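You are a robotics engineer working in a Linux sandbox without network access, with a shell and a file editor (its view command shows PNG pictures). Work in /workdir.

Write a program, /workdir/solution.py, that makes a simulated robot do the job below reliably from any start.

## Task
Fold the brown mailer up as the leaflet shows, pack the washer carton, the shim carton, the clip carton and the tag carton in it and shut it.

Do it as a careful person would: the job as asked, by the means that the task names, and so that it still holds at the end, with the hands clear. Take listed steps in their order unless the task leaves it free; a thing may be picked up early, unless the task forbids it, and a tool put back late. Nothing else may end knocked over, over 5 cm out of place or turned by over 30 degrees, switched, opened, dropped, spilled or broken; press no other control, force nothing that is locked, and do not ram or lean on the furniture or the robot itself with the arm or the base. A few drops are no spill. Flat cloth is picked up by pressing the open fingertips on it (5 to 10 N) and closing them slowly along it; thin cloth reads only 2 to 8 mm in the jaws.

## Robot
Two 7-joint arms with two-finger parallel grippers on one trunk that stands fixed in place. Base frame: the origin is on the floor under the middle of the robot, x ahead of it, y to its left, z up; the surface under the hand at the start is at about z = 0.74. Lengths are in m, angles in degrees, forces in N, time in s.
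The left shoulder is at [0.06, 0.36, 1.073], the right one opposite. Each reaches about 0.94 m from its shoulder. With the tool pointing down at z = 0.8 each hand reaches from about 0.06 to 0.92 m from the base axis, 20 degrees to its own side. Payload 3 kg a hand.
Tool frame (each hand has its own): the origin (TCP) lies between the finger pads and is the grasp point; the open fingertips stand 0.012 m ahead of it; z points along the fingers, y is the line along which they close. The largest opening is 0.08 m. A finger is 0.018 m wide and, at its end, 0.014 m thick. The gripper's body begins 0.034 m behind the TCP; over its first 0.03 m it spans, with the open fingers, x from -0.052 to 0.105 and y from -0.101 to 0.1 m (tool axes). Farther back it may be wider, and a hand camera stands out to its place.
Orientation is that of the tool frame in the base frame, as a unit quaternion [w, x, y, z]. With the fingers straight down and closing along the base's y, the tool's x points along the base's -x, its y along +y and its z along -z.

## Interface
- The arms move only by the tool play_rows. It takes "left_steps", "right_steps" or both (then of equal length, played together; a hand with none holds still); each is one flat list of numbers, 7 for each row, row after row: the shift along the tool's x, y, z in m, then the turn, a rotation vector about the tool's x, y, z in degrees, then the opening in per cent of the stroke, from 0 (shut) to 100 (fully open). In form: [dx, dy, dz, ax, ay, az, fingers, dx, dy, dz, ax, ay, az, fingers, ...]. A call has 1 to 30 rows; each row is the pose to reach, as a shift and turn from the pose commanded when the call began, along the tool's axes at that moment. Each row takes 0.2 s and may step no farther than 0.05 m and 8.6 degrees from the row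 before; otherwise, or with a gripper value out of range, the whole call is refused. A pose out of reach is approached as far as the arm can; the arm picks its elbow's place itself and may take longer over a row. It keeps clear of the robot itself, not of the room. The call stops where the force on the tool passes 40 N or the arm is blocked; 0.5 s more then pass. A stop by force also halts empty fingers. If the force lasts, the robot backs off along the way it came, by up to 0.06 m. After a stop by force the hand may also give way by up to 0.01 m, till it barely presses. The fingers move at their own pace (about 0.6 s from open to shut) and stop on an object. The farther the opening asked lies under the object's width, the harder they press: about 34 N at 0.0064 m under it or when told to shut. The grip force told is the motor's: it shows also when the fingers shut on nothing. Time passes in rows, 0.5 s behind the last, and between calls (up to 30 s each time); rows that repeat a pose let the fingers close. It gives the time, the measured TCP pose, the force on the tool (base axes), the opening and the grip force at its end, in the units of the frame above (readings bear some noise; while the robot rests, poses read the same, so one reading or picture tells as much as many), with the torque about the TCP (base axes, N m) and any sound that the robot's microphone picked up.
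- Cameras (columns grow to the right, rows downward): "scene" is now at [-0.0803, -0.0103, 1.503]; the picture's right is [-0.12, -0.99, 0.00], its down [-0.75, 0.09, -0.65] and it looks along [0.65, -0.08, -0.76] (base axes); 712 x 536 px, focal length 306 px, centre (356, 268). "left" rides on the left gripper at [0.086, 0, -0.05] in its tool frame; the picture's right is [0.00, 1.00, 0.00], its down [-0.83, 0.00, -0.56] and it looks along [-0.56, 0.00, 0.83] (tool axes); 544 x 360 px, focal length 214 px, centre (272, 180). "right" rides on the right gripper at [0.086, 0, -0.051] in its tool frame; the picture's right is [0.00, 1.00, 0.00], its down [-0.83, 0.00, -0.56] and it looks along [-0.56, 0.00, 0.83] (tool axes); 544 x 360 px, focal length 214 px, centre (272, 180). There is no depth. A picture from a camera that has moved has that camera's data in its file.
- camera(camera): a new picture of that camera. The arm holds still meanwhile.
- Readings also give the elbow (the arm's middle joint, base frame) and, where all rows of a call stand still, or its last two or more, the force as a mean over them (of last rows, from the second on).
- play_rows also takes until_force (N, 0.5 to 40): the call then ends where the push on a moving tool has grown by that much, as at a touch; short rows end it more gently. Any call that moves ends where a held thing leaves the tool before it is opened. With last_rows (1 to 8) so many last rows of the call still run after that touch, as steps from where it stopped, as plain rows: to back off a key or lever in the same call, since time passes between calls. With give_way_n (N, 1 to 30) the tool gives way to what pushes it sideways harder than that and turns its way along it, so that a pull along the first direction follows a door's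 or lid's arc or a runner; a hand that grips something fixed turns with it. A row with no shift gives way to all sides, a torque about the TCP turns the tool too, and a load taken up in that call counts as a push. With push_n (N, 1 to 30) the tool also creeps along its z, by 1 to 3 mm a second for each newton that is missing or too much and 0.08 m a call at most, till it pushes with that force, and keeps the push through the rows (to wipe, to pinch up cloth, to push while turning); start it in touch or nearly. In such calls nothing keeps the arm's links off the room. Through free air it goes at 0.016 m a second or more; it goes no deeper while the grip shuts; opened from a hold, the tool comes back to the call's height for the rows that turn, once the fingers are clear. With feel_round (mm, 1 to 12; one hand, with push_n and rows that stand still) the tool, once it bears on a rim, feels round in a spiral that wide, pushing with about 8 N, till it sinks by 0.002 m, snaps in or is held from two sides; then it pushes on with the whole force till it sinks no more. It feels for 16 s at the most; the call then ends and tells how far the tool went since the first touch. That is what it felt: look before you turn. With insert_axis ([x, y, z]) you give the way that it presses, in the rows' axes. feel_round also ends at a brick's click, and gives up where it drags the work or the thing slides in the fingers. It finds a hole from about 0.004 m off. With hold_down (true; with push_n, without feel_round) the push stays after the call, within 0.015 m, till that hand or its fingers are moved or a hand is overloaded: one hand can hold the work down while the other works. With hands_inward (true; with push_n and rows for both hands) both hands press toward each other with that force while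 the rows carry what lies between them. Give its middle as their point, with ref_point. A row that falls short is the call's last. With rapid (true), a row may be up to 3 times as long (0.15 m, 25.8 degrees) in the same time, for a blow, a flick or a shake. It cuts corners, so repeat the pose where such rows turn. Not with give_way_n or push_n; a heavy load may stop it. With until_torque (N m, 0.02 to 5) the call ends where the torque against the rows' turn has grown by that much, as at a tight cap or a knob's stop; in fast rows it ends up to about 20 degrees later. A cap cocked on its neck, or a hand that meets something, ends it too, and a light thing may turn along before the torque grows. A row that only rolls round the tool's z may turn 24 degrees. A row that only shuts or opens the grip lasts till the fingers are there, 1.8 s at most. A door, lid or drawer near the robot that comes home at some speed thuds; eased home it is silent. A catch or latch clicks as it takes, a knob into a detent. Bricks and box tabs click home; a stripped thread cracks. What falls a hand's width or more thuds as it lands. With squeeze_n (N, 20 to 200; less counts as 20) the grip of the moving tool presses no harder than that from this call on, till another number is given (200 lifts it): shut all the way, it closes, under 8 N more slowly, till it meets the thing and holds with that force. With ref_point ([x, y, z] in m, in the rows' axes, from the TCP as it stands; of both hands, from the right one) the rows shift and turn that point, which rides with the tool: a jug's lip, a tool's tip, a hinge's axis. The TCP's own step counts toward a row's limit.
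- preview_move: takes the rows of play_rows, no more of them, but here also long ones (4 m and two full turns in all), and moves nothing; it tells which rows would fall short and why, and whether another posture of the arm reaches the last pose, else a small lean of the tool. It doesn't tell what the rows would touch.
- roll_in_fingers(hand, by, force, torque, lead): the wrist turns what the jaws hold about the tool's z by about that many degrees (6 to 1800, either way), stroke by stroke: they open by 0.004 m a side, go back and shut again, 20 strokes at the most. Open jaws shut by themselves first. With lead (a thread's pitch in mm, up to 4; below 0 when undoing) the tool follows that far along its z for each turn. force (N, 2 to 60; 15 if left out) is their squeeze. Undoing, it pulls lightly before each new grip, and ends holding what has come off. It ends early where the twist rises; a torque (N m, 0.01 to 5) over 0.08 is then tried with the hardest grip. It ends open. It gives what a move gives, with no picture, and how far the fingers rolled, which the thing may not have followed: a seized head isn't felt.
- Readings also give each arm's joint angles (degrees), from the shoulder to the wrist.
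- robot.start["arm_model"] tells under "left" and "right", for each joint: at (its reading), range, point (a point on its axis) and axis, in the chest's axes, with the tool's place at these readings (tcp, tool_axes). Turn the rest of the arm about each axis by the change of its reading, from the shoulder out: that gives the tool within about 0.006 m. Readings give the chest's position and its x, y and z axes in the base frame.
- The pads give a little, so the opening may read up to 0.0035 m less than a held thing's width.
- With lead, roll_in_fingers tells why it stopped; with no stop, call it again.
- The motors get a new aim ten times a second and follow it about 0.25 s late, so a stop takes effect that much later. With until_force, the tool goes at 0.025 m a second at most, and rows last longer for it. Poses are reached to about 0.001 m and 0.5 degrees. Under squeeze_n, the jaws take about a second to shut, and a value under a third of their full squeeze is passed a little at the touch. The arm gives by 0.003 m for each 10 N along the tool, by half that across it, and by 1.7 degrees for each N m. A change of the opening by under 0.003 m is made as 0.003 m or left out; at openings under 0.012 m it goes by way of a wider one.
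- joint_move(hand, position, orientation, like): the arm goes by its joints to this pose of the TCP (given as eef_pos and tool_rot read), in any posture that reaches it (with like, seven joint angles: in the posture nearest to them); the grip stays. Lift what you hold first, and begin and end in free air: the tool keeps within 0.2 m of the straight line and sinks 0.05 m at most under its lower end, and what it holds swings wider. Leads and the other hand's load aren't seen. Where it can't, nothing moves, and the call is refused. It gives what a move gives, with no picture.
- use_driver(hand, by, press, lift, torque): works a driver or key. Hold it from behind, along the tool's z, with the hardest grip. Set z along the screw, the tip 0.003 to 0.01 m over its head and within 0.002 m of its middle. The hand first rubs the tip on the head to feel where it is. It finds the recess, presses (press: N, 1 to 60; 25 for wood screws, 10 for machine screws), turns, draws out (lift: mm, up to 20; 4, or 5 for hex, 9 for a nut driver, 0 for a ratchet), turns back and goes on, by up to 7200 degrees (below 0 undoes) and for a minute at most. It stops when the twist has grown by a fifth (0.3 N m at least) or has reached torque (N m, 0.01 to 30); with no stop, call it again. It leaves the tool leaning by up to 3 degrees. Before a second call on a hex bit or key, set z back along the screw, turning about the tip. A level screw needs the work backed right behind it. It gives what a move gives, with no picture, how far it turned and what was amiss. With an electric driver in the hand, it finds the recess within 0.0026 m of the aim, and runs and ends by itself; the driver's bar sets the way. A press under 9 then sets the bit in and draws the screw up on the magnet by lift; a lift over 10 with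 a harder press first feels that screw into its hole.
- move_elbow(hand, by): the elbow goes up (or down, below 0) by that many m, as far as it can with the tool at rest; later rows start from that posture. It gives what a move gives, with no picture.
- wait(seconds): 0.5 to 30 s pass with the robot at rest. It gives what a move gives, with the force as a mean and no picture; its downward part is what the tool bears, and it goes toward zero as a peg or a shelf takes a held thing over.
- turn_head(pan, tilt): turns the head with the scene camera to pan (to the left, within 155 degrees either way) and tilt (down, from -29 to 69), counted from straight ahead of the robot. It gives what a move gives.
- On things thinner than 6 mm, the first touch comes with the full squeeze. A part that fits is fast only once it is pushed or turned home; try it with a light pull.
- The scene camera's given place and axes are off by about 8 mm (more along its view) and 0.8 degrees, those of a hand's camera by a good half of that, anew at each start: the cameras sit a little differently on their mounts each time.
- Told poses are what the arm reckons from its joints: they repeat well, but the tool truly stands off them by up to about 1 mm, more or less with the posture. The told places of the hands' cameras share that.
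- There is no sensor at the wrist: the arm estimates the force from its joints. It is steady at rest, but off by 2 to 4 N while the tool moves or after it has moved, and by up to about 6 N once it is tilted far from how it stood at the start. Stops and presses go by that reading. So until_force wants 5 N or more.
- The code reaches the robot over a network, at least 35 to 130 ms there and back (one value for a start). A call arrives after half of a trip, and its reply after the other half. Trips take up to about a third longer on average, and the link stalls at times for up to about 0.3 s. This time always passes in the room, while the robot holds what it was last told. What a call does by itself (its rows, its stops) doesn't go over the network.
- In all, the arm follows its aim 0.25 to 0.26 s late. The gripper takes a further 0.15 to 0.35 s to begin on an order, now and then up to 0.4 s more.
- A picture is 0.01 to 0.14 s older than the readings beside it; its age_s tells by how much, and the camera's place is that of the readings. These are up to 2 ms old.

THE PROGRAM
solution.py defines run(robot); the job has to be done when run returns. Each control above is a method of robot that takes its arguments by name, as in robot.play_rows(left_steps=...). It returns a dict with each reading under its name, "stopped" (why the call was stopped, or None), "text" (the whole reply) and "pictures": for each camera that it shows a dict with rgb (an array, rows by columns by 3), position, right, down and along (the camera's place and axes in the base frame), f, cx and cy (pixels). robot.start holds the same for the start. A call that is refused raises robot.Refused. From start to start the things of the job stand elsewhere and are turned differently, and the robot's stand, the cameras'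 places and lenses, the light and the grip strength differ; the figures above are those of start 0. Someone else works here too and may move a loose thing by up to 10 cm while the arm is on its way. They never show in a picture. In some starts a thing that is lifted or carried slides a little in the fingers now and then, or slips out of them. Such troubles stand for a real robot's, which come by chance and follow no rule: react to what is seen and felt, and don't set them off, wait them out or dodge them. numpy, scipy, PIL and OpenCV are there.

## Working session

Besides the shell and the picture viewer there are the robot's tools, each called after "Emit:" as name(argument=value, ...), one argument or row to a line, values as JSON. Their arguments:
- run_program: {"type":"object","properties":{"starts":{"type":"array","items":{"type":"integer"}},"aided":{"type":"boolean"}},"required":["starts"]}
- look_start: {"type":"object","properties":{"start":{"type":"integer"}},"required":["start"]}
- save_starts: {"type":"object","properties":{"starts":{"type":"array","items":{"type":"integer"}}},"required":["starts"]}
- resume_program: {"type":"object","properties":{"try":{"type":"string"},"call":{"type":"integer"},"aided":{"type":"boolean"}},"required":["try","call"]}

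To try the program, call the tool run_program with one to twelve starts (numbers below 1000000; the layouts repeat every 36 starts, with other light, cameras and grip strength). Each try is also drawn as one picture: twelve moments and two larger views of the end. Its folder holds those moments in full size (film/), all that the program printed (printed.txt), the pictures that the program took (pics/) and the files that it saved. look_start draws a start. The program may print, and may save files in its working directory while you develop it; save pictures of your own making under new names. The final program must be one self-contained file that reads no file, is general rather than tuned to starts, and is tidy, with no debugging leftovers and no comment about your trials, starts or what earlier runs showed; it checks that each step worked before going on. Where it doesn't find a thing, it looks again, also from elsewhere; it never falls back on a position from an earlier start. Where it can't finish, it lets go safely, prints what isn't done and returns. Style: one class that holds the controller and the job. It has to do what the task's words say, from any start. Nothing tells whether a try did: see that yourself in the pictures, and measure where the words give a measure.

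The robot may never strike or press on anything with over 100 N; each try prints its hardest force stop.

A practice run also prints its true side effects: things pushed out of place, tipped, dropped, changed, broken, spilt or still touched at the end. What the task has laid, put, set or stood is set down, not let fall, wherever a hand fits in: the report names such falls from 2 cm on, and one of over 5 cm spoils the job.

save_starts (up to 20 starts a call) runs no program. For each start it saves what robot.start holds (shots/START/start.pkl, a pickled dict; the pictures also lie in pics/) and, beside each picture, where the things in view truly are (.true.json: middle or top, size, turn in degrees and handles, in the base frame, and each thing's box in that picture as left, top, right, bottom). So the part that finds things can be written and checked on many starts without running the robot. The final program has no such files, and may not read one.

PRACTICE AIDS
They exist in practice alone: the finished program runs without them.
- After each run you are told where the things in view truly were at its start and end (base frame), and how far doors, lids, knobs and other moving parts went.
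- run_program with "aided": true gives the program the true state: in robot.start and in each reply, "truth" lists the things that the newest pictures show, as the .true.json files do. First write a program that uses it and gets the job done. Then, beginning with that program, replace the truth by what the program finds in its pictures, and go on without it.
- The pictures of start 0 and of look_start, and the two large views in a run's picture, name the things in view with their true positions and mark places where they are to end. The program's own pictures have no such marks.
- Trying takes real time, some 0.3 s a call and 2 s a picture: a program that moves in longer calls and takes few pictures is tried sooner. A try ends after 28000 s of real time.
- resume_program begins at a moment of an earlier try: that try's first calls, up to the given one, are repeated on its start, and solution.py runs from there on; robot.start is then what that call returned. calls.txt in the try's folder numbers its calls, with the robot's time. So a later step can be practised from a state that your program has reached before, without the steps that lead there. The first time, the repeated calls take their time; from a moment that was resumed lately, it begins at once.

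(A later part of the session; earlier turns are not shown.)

```bash
cd /workdir && ls && wc -l src/*.py && cat src/a_head.py src/b_model.py
```

```text
dump.py
e1.py
e10.py
e11.py
e12.py
e13.py
e14.py
e15.py
e16.py
e17.py
e18.py
e19.py
e2.py
e20.py
e21.py
e22.py
e23.py
e24.py
e25.py
e26.py
e27.py
e28.py
e29.py
e3.py
e30.py
e31.py
e32.py
e4.py
e5.py
e6.py
e7.py
e8.py
e9.py
kin.py
lay.png
lay.py
lg.sh
lib0.py
lint.py
m1.png
m2.png
mk.sh
mont.py
off.py
pics
runs
shots
solution.py
src
st1.py
st2.py
st3.py
start0
t1.py
t10.py
t2.py
t3.py
t4.py
t5.py
t6.py
t7.py
t8.py
t9.py
vis.py
  112 src/a_head.py
  183 src/b_model.py
  141 src/c_motion.py
   80 src/d_vision.py
  128 src/e_survey.py
  226 src/f_fold.py
  168 src/g_pack.py
  119 src/h_shut.py
   80 src/i_job.py
   17 src/x1.py
    1 src/x2.py
   80 src/z_dev.py
 1335 total
"""Folds a roll-end mailer from its flat blank, packs four cartons in it and shuts it.

Lengths are in mm and angles in degrees. The mailer's frame has its origin on the table under
the middle of the floor panel, u to the right, v toward the lid and w up. A side is +1 for the
right hand and the right half of the mailer, -1 for the left.
"""
from collections import namedtuple

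import cv2
import numpy as np
from scipy.optimize import least_squares, minimize
from scipy.spatial.transform import Rotation

Pose = namedtuple("Pose", "p R gap")
Panel = namedtuple("Panel", "parent pivot axis corners outward")
View = namedtuple("View", "camera eye axes focal centre tones")
Carton = namedtuple("Carton", "p yaw size")
Grip = namedtuple("Grip", "side heading offset tilt width")

LEFT, RIGHT = -1, 1
HAND = {LEFT: "left", RIGHT: "right"}
X, Y, Z = np.eye(3)
TABLE = 740.0
STROKE = 80.0
TIP = np.array([0.0, 0.0, 12.0])
TCP = np.zeros(3)
SHOULDER = np.array([60.0, 360.0, 1073.0])
REACH = 765.0
LENS = np.array([86.0, 0.0, -50.0])

# How far off a hand camera's and the head camera's mount may be: three shifts, three turns.
CAMERAS = ("scene", "left", "right")
MOUNT_SPREAD = ([4, 4, 8, 0.5, 0.5, 0.5], [8, 8, 20, 0.8, 0.8, 0.8])

# Tones are log(red / blue) and log(green^2 / (red blue)), counted from those of the card.
BLUE = -0.69
WHITE = (-0.35, -0.08)
# A carton's colour: the span of directions from white in those two tones, and the least distance.
HUES = {"washer": (-14, 8, 0.55), "shim": (70, 130, 0.3), "clip": (-62, -20, 0.35), "tag": (23, 55, 0.55)}

# The table's map: rows run ahead, columns to the left.
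CELL = 4.0
MAP = np.stack(np.meshgrid(np.arange(200, 1040, CELL), np.arange(-760, 760, CELL), [TABLE], indexing="ij"), -1)[:, :, 0]

# The mailer: half the card's thickness, half the floor's depth, wall height, lid length.
SKIN, FLOOR, WALL, LID = 1.5, 59.0, 63.0, 115.0
STANCES = np.array([[62.0, 36.0, 18.0], [62.0, 18.0, 36.0]])

# Joint angles that choose the arm's posture for each kind of work; both arms read alike.
POSTURE = {
    "rest": [-3, -22, 5, 152, 2, 48, 2],
    "down": [25, 15, 4, 125, 0, 45, 28],
    "across": [35, 20, 4, 125, 0, 40, -52],
    "fork": [45, 28, 5, 142, -118, 42, 75],
    "flank": [2, 25, 2, 125, 85, 70, 22],
    "flap": [5, 32, 2, 115, 80, 68, 45],
    "wall": [35, 17, 6, 149, -6, 15, -43],
    "clamp": [23, 19, 4, 140, 88, 34, -145],
}


class Setback(Exception):
    """A step did not go as planned."""


def unit(vector):
    return np.asarray(vector, float) / np.linalg.norm(vector)


def cos_sin(angle):
    return np.cos(np.radians(angle)), np.sin(np.radians(angle))


def ray(angle):
    """The direction in the mailer's v-w plane that is raised from +v by this angle."""
    return np.array([0.0, *cos_sin(angle)])


def turn(axis, angle):
    return Rotation.from_rotvec(np.radians(angle) * np.asarray(axis, float)).as_matrix()


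def wrap(angle, period=360.0):
    return (angle + period / 2) % period - period / 2


def frame(z, x):
    """The tool axes with this z and with x as near to the given one as can be."""
    z = unit(z)
    x = unit(x - z * np.dot(x, z))
    return np.column_stack([x, np.cross(z, x), z])


def inward(side, tilt):
    """The direction that points down and, by the tilt, toward the mailer's middle from a side."""
    c, s = cos_sin(tilt)
    return np.array([-side * s, 0.0, -c])


def span(side, points):
    """The level distance of points from an arm's shoulder."""
    return np.linalg.norm((points - SHOULDER * (1, -side, 1))[..., :2], axis=-1)


def shifted(pose, by=TCP, gap=None):
    return Pose(pose.p + by, pose.R, pose.gap if gap is None else gap)


def on_lid(lean, u, along, inside=0.0):
    """A point given along and under the lid of the erected box, the lid at this angle from +v."""
    return np.array([u, FLOOR, WALL + SKIN]) + along * ray(lean) + inside * ray(lean + 90)

def part(name, side):
    return name + ("+" if side > 0 else "-")


def die_line():
    """The panels of the blank: each with its parent, its crease and its convex outline."""
    def whole(*half):
        return [*half, *((-u, v) for u, v in reversed(half))]

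    cuts = {
        "floor": (None, (0, 0), Y, whole((98, -59), (98, 59))),
        "front": ("floor", (0, -59), -Y, whole((95, -122), (95, -59))),
        "back": ("floor", (0, 59), Y, whole((95, 59), (95, 122))),
        "lid": ("back", (0, 122), Y, whole((87, 122), (87, 237))),
        "tuck": ("lid", (0, 237), Y, whole((82, 237), (82, 272), (79, 281), (72, 288), (62, 291.5))),
    }
    ear = [(95, 62), (148.5, 62), (148.5, 103), (123, 117.5), (95, 119.5)]
    wing = [(87, 123), (97, 125.5), (107, 131), (118, 141), (130, 155.5), (139.5, 171.5), (139.5, 209.5), (87, 228)]
    tab = [(227.5, 19), (231, 22), (231, 39), (227.5, 42)]
    for side in HAND:
        for name, parent, crease, outline in (
                ("front ear", "front", 95, [(u, -v) for u, v in ear]),
                ("back ear", "back", 95, ear),
                ("wing", "lid", 87, wing),
                ("side", "floor", 98, [(98, -60), (161, -60), (161, 60), (98, 60)]),
                ("rim", part("side", side), 161, [(161, -56), (168, -56), (168, 56), (161, 56)]),
                ("lining", part("rim", side), 168, [(168, -56), (227.5, -53), (227.5, 53), (168, 56)]),
                ("front tab", part("lining", side), 227.5, [(u, -v) for u, v in tab]),
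                ("back tab", part("lining", side), 227.5, tab)):
            cuts[part(name, side)] = (parent, (side * crease, 0), side * X, [(side * u, v) for u, v in outline])
    panels = {}
    for name, (parent, crease, reach, outline) in cuts.items():
        corners = np.column_stack([outline, np.full(len(outline), SKIN)])
        runs = np.roll(corners, -1, axis=0) - corners
        outward = np.cross(runs, Z) / np.linalg.norm(runs, axis=1, keepdims=True)
        outward *= np.sign(outward[0] @ (corners[0] - corners.mean(axis=0)))
        panels[name] = Panel(parent, np.array([*crease, SKIN]), np.cross(reach, Z), corners, outward)
    return panels


PANELS = die_line()


def placings(fold):
    """Turn and shift of each panel, from the flat blank to the mailer with these crease angles."""
    placed = {}
    for name, panel in PANELS.items():
        R, t = placed.get(panel.parent, (np.eye(3), np.zeros(3)))
        spin = turn(panel.axis, fold[name])
        placed[name] = R @ spin, t + R @ (panel.pivot - spin @ panel.pivot)
    return placed


def rim_points(name, pitch=5.0):
    """Points round a panel on both of its faces, with the normals of the cut and of the face there."""
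    panel, found = PANELS[name], []
    for a, b, outward in zip(panel.corners, np.roll(panel.corners, -1, axis=0), panel.outward):
        count = int(np.linalg.norm(b - a) / pitch)
        found += [(a + (i + 1) / (count + 1) * (b - a) + SKIN * face, outward, face)
                  for i in range(count) for face in (Z, -Z)]
    return np.array(found).transpose(1, 0, 2)


RIMS = {name: rim_points(name) for name in PANELS}


def first_card(eye, points, placed, skip=None):
    """How far along the way from the eye to each point the first panel lies (1 is at the point)."""
    first = np.full(len(points), np.inf)
    for name, panel in PANELS.items():
        if name == skip:
            continue
        R, t = placed[name]
        start, ways = (eye - t) @ R, (points - eye) @ R
        share = (SKIN - start[2]) / np.where(np.abs(ways[:, 2]) < 1e-9, 1e-9, ways[:, 2])
        beyond = (start + share[:, None] * ways) @ panel.outward.T - np.sum(panel.corners * panel.outward, axis=1)
        first = np.where((share > 0) & (beyond.max(axis=1) < 1), np.minimum(first, share), first)
    return first


def contour(name, eye, placed):
    """The points of a panel's rim that bound it as seen from the eye, and the way out of it at each."""
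    R, t = placed[name]
    points, cuts, faces = RIMS[name]
    sight = points - (eye - t) @ R
    bounding = np.sum(sight * cuts, axis=1) * np.sum(sight * faces, axis=1) < 0
    out = np.cross(sight, np.cross(cuts, faces))
    out *= (np.sign(np.sum(out * (cuts + faces), axis=1)) / np.linalg.norm(out, axis=1))[:, None]
    return points[bounding] @ R.T + t, out[bounding] @ R.T


def silhouette(eye, fold, panels):
    """The points where the mailer's outline stands against its background, and the way out at each."""
    placed = placings(fold)
    points, out = map(np.concatenate, zip(*(contour(name, eye, placed) for name in panels)))
    clear = np.isinf(first_card(eye, points + 2.5 * out, placed))
    clear &= np.isinf(first_card(eye, points + 6 * out, placed))
    return points[clear], out[clear]


def project(view, points):
    local = (points - view.eye) @ view.axes
    return view.centre + view.focal * local[..., :2] / np.maximum(local[..., 2:], 1.0)


def cast(view, pixels, height):
    """Where the rays of these pixels meet a level plane."""
    rays = np.concatenate([(pixels - view.centre) / view.focal, np.ones_like(pixels[..., :1])], -1) @ view.axes.T
    return view.eye + rays * (height - view.eye[2]) / np.minimum(rays[..., 2:], -1e-3)


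def sample(image, pixels):
    """The image's values at a two-dimensional array of pixel positions; NaN outside it."""
    pixels = np.clip(pixels, -50, 5000).astype(np.float32)
    return cv2.remap(image, pixels[..., 0], pixels[..., 1], cv2.INTER_LINEAR,
                     borderMode=cv2.BORDER_CONSTANT, borderValue=(np.nan,) * 4)


def remounted(view, error):
    """The view with its camera shifted and turned in its own axes."""
    return view._replace(eye=view.eye + view.axes @ error[:3], axes=view.axes @ turn(error[3:], 1))


def cuboid(carton):
    """The eight corners of a carton; its place is the middle of its underside."""
    signs = np.array([(a, b, c) for a in (-0.5, 0.5) for b in (-0.5, 0.5) for c in (0, 1)])
    return carton.p + (signs * carton.size) @ turn(Z, carton.yaw).T


def coloured(tones, name):
    warmth, green = tones[..., 0] - WHITE[0], tones[..., 1] - WHITE[1]
    low, high, least = HUES[name]
    hue = np.degrees(np.arctan2(green, warmth))
    return (low < hue) & (hue < high) & (np.hypot(warmth, green) > least) & (tones[..., 2] > 3)


def pale(tones):
    near = np.linalg.norm(tones[..., :2] - WHITE, axis=2) < 0.17
    return cv2.morphologyEx(near.astype(np.uint8), cv2.MORPH_OPEN, np.ones((3, 3), np.uint8)) > 0


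def blob_hulls(own, label):
    """The outline of each patch of a colour, once alone and once with the pale parts that it touches."""
    for mask in (own, own | label):
        count, blobs = cv2.connectedComponents(cv2.dilate(mask.astype(np.uint8), np.ones((5, 5), np.uint8)))
        for blob in np.flatnonzero(np.bincount(blobs[own], minlength=count) > 30):
            pixels = np.argwhere((blobs == blob) & mask)[:, None, ::-1] + 0.6 * np.array([X, -X, Y, -Y])[:, :2]
            yield cv2.convexHull(pixels.reshape(-1, 2).astype(np.float32))


def fit_cuboid(view, hull, start):
    """Shifts and turns a carton till its picture covers the outline. Tells the overlap and the carton."""
    def placed(values):
        return start._replace(p=np.array([*values[:2], start.p[2]]), yaw=values[2])

    def mismatch(values):
        model = cv2.convexHull(project(view, cuboid(placed(values))).astype(np.float32))
        shared = cv2.intersectConvexConvex(hull, model)[0]
        return -shared / (cv2.contourArea(hull) + cv2.contourArea(model) - shared)

    first = min(((*start.p[:2], start.yaw + extra) for extra in range(0, 180, 30)), key=mismatch)
    simplex = first + np.vstack([np.zeros(3), np.diag([4, 4, 10])])
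    fit = minimize(mismatch, first, method="Nelder-Mead", options={"initial_simplex": simplex, "xatol": 0.1})
    return -fit.fun, placed(fit.x)


def painted(shapes, margin=0.0):
    """The cells of the table's map that these convex shapes cover, widened by a margin."""
    covered = np.zeros(MAP.shape[:2], np.uint8)
    for shape in shapes:
        cells = (np.asarray(shape)[:, 1::-1] - MAP[0, 0, 1::-1]) / CELL
        cv2.fillConvexPoly(covered, cv2.convexHull(np.round(8 * cells).astype(np.int32)), 1, shift=3)
    return cv2.distanceTransform(1 - covered, cv2.DIST_L2, 5) <= margin / CELL


def widened(cells, ahead, aside):
    kernel = np.ones((2 * int(ahead / CELL) + 1, 2 * int(aside / CELL) + 1), np.uint8)
    return cv2.dilate(cells.astype(np.uint8), kernel) > 0


def flat_blank(origin, yaw):
    return [origin + panel.corners @ turn(Z, yaw).T for panel in PANELS.values()]
```

```bash
cd /workdir && cat src/c_motion.py src/f_fold.py
```

```text
class MailerJob:
    def __init__(self, robot):
        self.robot = robot
        self.reading = robot.start
        self.sounds = ""
        self.goal = {side: self.measured(side) for side in HAND}
        self.origin, self.yaw = np.array([0.0, 0.0, TABLE]), -90.0
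        self.fold = dict.fromkeys(PANELS, 0.0)
        self.hold = None
        self.edge = self.left = self.bench = self.free = None
        self.mount = {camera: np.zeros(6) for camera in CAMERAS}
        self.tint = {camera: np.array([0.43, 0.11, 0.0]) for camera in CAMERAS}
        self.cartons = {}
        self.packed = []
        self.locked = []

    # ------------------------------------------------------------------ moving

    def measured(self, side):
        hand = HAND[side]
        w, x, y, z = self.reading[hand + "_tool_rot"]
        return Pose(1000 * np.array(self.reading[hand + "_eef_pos"]),
                    Rotation.from_quat([x, y, z, w]).as_matrix(),
                    min(STROKE, 1000 * self.reading[hand + "_gripper_width"]))

    def force(self, side):
        return np.array(self.reading[HAND[side] + "_wrist_force"])

    def take(self, reply):
        self.reading = reply
        self.sounds += str(reply.get("heard") or "")
        return reply

    def wait(self, seconds):
        self.take(self.robot.wait(seconds=seconds))

    def adopt(self, sides):
        """After a stop the robot counts its rows from where the hands stand."""
        for side in sides:
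            self.goal[side] = shifted(self.measured(side), gap=self.goal[side].gap)

    def rows(self, ways, step, twist):
        """Cuts the hands' ways into rows that bring them to their way points together."""
        rows = []
        last = {side: self.goal[side] for side in ways}
        for i in range(max(map(len, ways.values()))):
            aim = {side: way[min(i, len(way) - 1)] for side, way in ways.items()}
            spin = {side: Rotation.from_matrix(last[side].R.T @ aim[side].R).as_rotvec(degrees=True)
                    for side in ways}
            need = max(max(np.linalg.norm(aim[side].p - last[side].p) / step,
                           np.linalg.norm(spin[side]) / twist) for side in ways)
            count = max(1, int(np.ceil(need - 1e-6)))
            for part in np.arange(1, count + 1) / count:
                rows.append({side: Pose(last[side].p + part * (aim[side].p - last[side].p),
                                        last[side].R @ turn(spin[side], part), aim[side].gap)
                             for side in ways})
            last = aim
        return rows

    def move(self, ways, step=30, twist=8, dwell=0, carrying=False, **options):
        """Moves each hand through its poses. Tells whether a touch (until_force) ended the move."""
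        ways = {side: way if isinstance(way, list) else [way] for side, way in ways.items()}
        rows = self.rows(ways, step, twist)
        rows += rows[-1:] * dwell
        while rows:
            batch, rows = rows[:30], rows[30:]
            steps = {}
            for side in ways:
                p, R, _ = self.goal[side]
                steps[HAND[side] + "_steps"] = [float(value) for row in batch for value in (
                    *R.T @ (row[side].p - p) / 1000,
                    *Rotation.from_matrix(R.T @ row[side].R).as_rotvec(degrees=True),
                    np.clip(100 * row[side].gap / STROKE, 0, 100))]
            reply = self.take(self.robot.play_rows(**steps, **options))
            self.goal.update(batch[-1])
            why = str(reply["stopped"] or "")
            short = [key for key in reply if "out of reach" in key]
            if not why and not short:
                continue
            self.adopt(HAND if "limit" in why else ways)
            if "held thing" in why and not carrying:
                at = next(int(key.split()[3]) for key in reply if key.startswith("stopped in row"))
                rest = batch[at - 1:] + rows
                rows = self.rows({side: [row[side] for row in rest] for side in ways}, 50, 8.5)
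            elif "until_force" in options and why and "limit" not in why:
                return True
            else:
                raise Setback(why or f"{short[0]}: {reply[short[0]]}")
        return False

    def jaws(self, side, gap, **options):
        """Opens or shuts one hand where it stands and tells the opening reached."""
        self.move({side: shifted(self.goal[side], gap=gap)}, dwell=5, **options)
        return self.measured(side).gap

    def swing(self, side, pose, posture):
        """Takes a hand through free air to a pose, with the arm in the named posture."""
        x, y, z, w = Rotation.from_matrix(pose.R).as_quat()
        try:
            reply = self.take(self.robot.joint_move(
                hand=HAND[side], position=[float(c) for c in pose.p / 1000],
                orientation=[float(c) for c in (w, x, y, z)], like=POSTURE[posture]))
        except self.robot.Refused as refusal:
            raise Setback(f"the {HAND[side]} arm cannot swing there: {refusal}") from None
        self.adopt([side])
        if reply["stopped"]:
            raise Setback(str(reply["stopped"]))

    def lift_clear(self, side, height=235.0):
        here = self.goal[side]
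        if here.p[2] < TABLE + height - 5:
            self.move({side: shifted(here, (TABLE + height - here.p[2]) * Z)}, step=40)

    def rest(self, *sides):
        """Lifts the hands and parks them to the sides, out of the head camera's view."""
        for side in sides or HAND:
            here = self.goal[side]
            parked = Pose(np.array([380.0, -side * 400.0, TABLE + 310]), frame(-Z, -X), here.gap)
            if np.linalg.norm(here.p - parked.p) < 5:
                continue
            self.lift_clear(side)
            self.swing(side, parked, "rest")

    # ------------------------------------------------------------------ the mailer's frame

    @property
    def axes(self):
        return turn(Z, self.yaw)

    def local(self, point):
        return (point - self.origin) @ self.axes

    def world(self, uvw):
        return self.origin + np.asarray(uvw, float) @ self.axes.T

    def at(self, uvw, z, x, gap, point=TIP):
        """The hand pose that puts a point of the tool at uvw, all given in the mailer's frame."""
        R = self.axes @ frame(z, x)
        return Pose(self.world(uvw) - R @ point, R, gap)

    # ------------------------------------------------------------------ bringing the blank to the edge

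    def corner_grip(self, side, back, clear, height):
        """Shut fingers standing in the inner corner between a side panel and an ear."""
        return self.at((side * (163.5 + clear), back * (69.5 + clear), height), -Z, -Y, 0)

    def slide_blank(self, origin, yaw):
        """Cages the flat blank by two opposite inner corners and slides it over the table."""
        lean = 1 if wrap(self.yaw + 90) + wrap(yaw + 90) < 0 else -1

        def both(clear, heights):
            return {side: self.corner_grip(side, side * lean, clear, heights[side]) for side in HAND}

        for side, pose in both(9, dict.fromkeys(HAND, 200)).items():
            self.swing(side, pose, "down")
        self.move(both(9, dict.fromkeys(HAND, 70)))
        expected = self.origin, self.yaw
        if self.locate([self.look(hand) for hand in HAND.values()]) > 5:
            raise Setback("the flat mailer has been moved")
        self.origin, self.yaw = expected
        self.move(both(9, dict.fromkeys(HAND, 5)), step=18)
        self.move(both(9, dict.fromkeys(HAND, -2)), step=0.6, dwell=2)
        heights = {side: self.measured(side).p[2] - TIP[2] - TABLE + 0.8 for side in HAND}
        self.note(f"touch {heights}", LEFT, RIGHT)
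        if max(heights.values()) > 2.6:
            raise Setback("a finger landed on something beside the blank")
        self.move(both(9, heights), dwell=1)
        self.move(both(0, heights), step=2, dwell=1)
        start, start_yaw = self.origin, self.yaw
        ways = {side: [] for side in HAND}
        for part in np.linspace(0, 1, 13)[1:]:
            self.origin = start + part * (origin - start)
            self.yaw = start_yaw + part * wrap(yaw - start_yaw)
            for side, pose in both(0, heights).items():
                ways[side].append(pose)
        self.move(ways, step=7, twist=2.5, dwell=1)
        self.move(both(6, heights), step=3)
        self.move(both(6, dict.fromkeys(HAND, 150)))
        if self.locate([self.look(hand) for hand in HAND.values()]) > 8:
            raise Setback("the flat mailer did not follow the fingers")

    # ------------------------------------------------------------------ front wall

    def front_grip(self, angle, lift=0.0, gap=0.0, hold=None):
        """A hand pinching the front wall from its free edge, the wall standing at this angle."""
        side, u, d = hold or self.hold
        return self.at(np.array([u, -FLOOR, SKIN + lift]) + d * ray(180 - angle),
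                       ray(-angle), side * X, gap, TCP)

    def front_fork(self, angle, slant, depth, gap, over):
        """Open jaws slanted over the free edge of the front wall, which stands at this angle."""
        edge = np.array([-60, -FLOOR, SKIN]) + WALL * ray(180 - angle) - SKIN * ray(90 - angle)
        tip = edge + (gap / 2 - over) * ray(90 - slant) + depth * ray(-slant)
        return self.at(tip, ray(-slant), -X, gap)

    def raise_front(self):
        """Takes the overhanging front wall with the left hand and folds it up."""
        self.rest(LEFT)
        self.locate([self.inspect(RIGHT)])
        ready = self.front_fork(0, 44, -28, 45, -20)
        self.swing(LEFT, shifted(ready, 130 * Z), "fork")
        self.move({LEFT: ready})
        self.hold = (LEFT, -60.0, 49.0)
        self.move({LEFT: [self.front_fork(0, 48, 4, 45, 6), self.front_fork(0, 48, 22, 45, 4),
                          self.front_fork(3, 24, 23, 45, 3)]}, step=15, twist=5)
        self.move({LEFT: self.front_fork(10, 24, 24, 20, 3)}, step=10)
        self.move({LEFT: [self.front_fork(18, 24, 25, 10, 1), self.front_grip(24)]}, step=5, dwell=4)
        self.check_pinch(LEFT, "front wall")
        self.fold["front"] = 24.0
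        self.locate([self.look("right")])
        self.turn_front(126)
        self.wait(8)

    def check_pinch(self, side, what, least=1.2, most=5.0):
        if not least < self.measured(side).gap < most:
            raise Setback(f"the {what} is not in the {HAND[side]} hand")

    def turn_front(self, end):
        angles = np.linspace(self.fold["front"], end, int(abs(end - self.fold["front"]) // 12) + 2)[1:]
        self.move({self.hold[0]: [self.front_grip(angle) for angle in angles]}, twist=6)
        self.fold["front"] = end

    def carry_to(self, x):
        """Slides the mailer by its held front wall to this distance from the robot."""
        self.origin, self.yaw = np.array([x, self.bench, TABLE]), -90.0
        self.move({self.hold[0]: self.front_grip(self.fold["front"])}, step=15, twist=5, dwell=1)

    # ------------------------------------------------------------------ back wall

    def wing_grip(self, floor, back, lid, gap, u=112.0):
        """The right hand at the flat right wing; the angles are those of the panels to the table."""
        spot = np.array([u, -FLOOR, SKIN]) + 2 * FLOOR * ray(floor) + WALL * ray(back) + 42 * ray(lid)
        c, s = cos_sin(20)
        return self.at(spot, -c * X - s * ray(lid), ray(lid), gap, TCP)

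    def raise_back(self):
        """Tips the blank over the table's edge to get hold of a wing, then folds the back wall by it."""
        overhang, tilt = 45.0, 32.0

        def tipped(pose, angle):
            c, s = cos_sin(angle)
            return shifted(pose, self.axes @ np.array([0, overhang * (1 - c), -overhang * s]))

        self.turn_front(80)
        self.carry_to(self.edge + FLOOR - overhang)
        self.locate([self.look("right")])
        self.swing(RIGHT, shifted(self.wing_grip(tilt, tilt, tilt, 64, u=215), 110 * Z), "flap")
        self.move({LEFT: [tipped(self.front_grip(80), angle) for angle in (10, 20, tilt)],
                   RIGHT: tipped(self.wing_grip(tilt, tilt, tilt, 64, u=190), tilt)}, dwell=1)
        self.move({RIGHT: tipped(self.wing_grip(tilt, tilt, tilt, 64), tilt)}, step=20)
        self.jaws(RIGHT, 0)
        self.check_pinch(RIGHT, "lid wing")
        stages = ((15, 40, 40), (0, 60, 60), (0, 90, 85), (0, 110, 85), (0, 128, 85))
        self.move({LEFT: [tipped(self.front_grip(76), stage[0]) for stage in stages],
                   RIGHT: [tipped(self.wing_grip(*stage, 0), stage[0]) for stage in stages]},
                  step=8, twist=4)
        self.fold["front"] = 76
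        self.crease_back(160)

    def crease_back(self, depth):
        """Presses the back wall far over by the held wing, so that it springs back to upright."""
        self.move({LEFT: self.front_grip(66), RIGHT: self.wing_grip(0, 136, 85, 0)}, step=4, twist=4)
        self.fold["front"] = 66
        asked = 136.0
        for _ in range(40):
            _, v, w = self.local(self.measured(RIGHT).p) - 42 * ray(85)
            if np.degrees(np.arctan2(w - SKIN, v - FLOOR)) >= depth:
                break
            push = self.force(RIGHT)[2]
            if push < 24:
                asked = min(depth + 10, asked + (3 if push < 16 else 1.5))
            self.move({RIGHT: self.wing_grip(0, asked, 85, 0)}, step=2, dwell=2)
        self.wait(6)
        self.move({RIGHT: [self.wing_grip(0, *angles, 0) for angles in ((135, 88), (115, 100), (104, 106))]},
                  step=10, twist=4, dwell=15)
        self.move({RIGHT: self.wing_grip(0, 93, 80, 0)}, step=10, twist=4, dwell=1)
        self.jaws(RIGHT, 48)
        self.move({RIGHT: self.wing_grip(0, 93, 80, 48, u=220)}, step=20)
        self.fold.update({"back": 90.0, "lid": -24.0, "back ear+": -40.0, "back ear-": -40.0})

    # ------------------------------------------------------------------ ears and side walls

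    def flank(self, side, u, v, w, gap):
        """A hand reaching in from one side, nearly level, its jaws closing along v."""
        return self.at((side * u, v, w), inward(side, 72), Z, gap)

    def fold_ear(self, side, end):
        """Sweeps an ear in and squeezes it against its wall; end is +1 at the back, -1 in front."""
        def pose(u, inner, gap, w=40):
            return self.flank(side, u, end * (inner + gap / 2), w, gap)

        behind = 119 if end > 0 else 99
        self.move({side: [pose(180, behind, 50, 80), pose(165, behind, 50), pose(126, behind, 50)]})
        sweep = []
        for angle in (-30, 0, 25, 45, 60, 75, 90):
            c, s = cos_sin(angle)
            inner = FLOOR - 42 * s + SKIN * c + 14
            gap = 50 if angle < 50 else max(62 - inner + (90 - angle) / 3, 20)
            sweep.append(pose(95 + 42 * c + SKIN * s + 2 * (angle > 0), inner, gap))
        self.move({side: sweep}, step=10)
        self.move({side: [pose(97, 31, 37), pose(70, 31, 37)]}, step=8, dwell=1)
        self.move({side: pose(70, 44, 17)}, step=3, dwell=3)
        self.wait(5)
        self.move({side: [pose(70, 31, 32), pose(125, 31, 32), pose(170, 31, 32, 70)]}, step=12)
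        self.fold[part("back ear" if end > 0 else "front ear", side)] = 90.0

    def raise_side(self, side):
        """Lifts the mailer a little, hooks a finger under the side panel and bends it upright."""
        def hook(u, v, w):
            return self.at((side * u, v, w), inward(side, 50), Z, 60, np.array([9, 0, 12]))

        def arc(angle):
            c, s = cos_sin(angle)
            return hook(98 + 115 * c, -81 + angle / 6, 115 * s)

        self.move({-side: self.front_grip(90, lift=30), side: hook(255, -81, 60)}, step=20)
        self.move({side: [hook(245, -81, 17), hook(213, -81, 17)]}, step=15)
        self.move({-side: [self.front_grip(90, lift) for lift in (20, 0, 0)],
                   side: [arc(angle) for angle in (15, 25, 35)]}, step=10)
        self.move({side: [arc(angle) for angle in (45, 55, 65, 75, 82, 88)]}, step=12, dwell=8)
        self.move({side: [arc(75), arc(60), hook(230, -67, 110)]})

    def roll_side(self, side):
        """Rolls the side panel over the ears and down inside until its tabs click into the floor."""
        def pose(u, w, tilt, gap):
            c, s = cos_sin(tilt)
            return self.at((side * (u + gap / 2 * c), 0, w - gap / 2 * s), inward(side, tilt), -Y, gap)

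        def astride(w, gap, u=94.5):
            return self.at((side * u, 0, w), -Z, -Y, gap)

        self.move({side: [pose(235, 110, 20, 55), pose(215, 75, 20, 55)]})
        arc = [(112 + 112 * c, 112 * s) for c, s in map(cos_sin, (45, 60, 75, 90))]
        self.move({side: [pose(u, w, 20, 55) for u, w in arc]}, step=15)
        self.move({side: [pose(u, w, 20, 55) for u, w in ((92, 108), (72, 98), (57, 84), (49, 70))]}, step=12)
        self.sounds = ""
        self.move({side: [pose(55, 52, 10, 46), pose(62, 38, 3, 39), pose(64, 24, 0, 37), pose(74, 24, 0, 27)]},
                  step=6, dwell=2)
        self.move({side: astride(25, 0, 93)}, step=4, dwell=6)
        self.note("roll shut", side)
        self.move({side: astride(25, 12)}, dwell=3)
        self.move({side: astride(13, 12)}, step=2, dwell=3)
        self.note("roll press", side)
        self.move({side: astride(24, 25)}, dwell=3)
        self.move({side: astride(110, 25)})
        self.fold.update({part(name, side): 90.0 for name in ("side", "rim", "lining")})

    def hand_over(self):
        """Passes the front wall from the left hand to the right."""
        new = (RIGHT, self.hold[1] + 128, 54.0)
        self.swing(RIGHT, self.front_grip(90, gap=32, hold=(RIGHT, 150, 190)), "wall")
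        self.move({RIGHT: [self.front_grip(90, gap=32, hold=(RIGHT, new[1], 110)),
                           self.front_grip(90, gap=32, hold=new)]}, step=20)
        self.jaws(RIGHT, 0)
        self.check_pinch(RIGHT, "front wall")
        self.let_go_front()
        self.hold = new

    def let_go_front(self):
        side, u, _ = self.hold
        self.jaws(side, 10)
        self.jaws(side, 28)
        self.move({side: [self.front_grip(90, gap=28, hold=(side, u, 110)),
                          self.front_grip(90, gap=28, hold=(side, side * 170, 190))]}, step=25)
        self.hold = None
```

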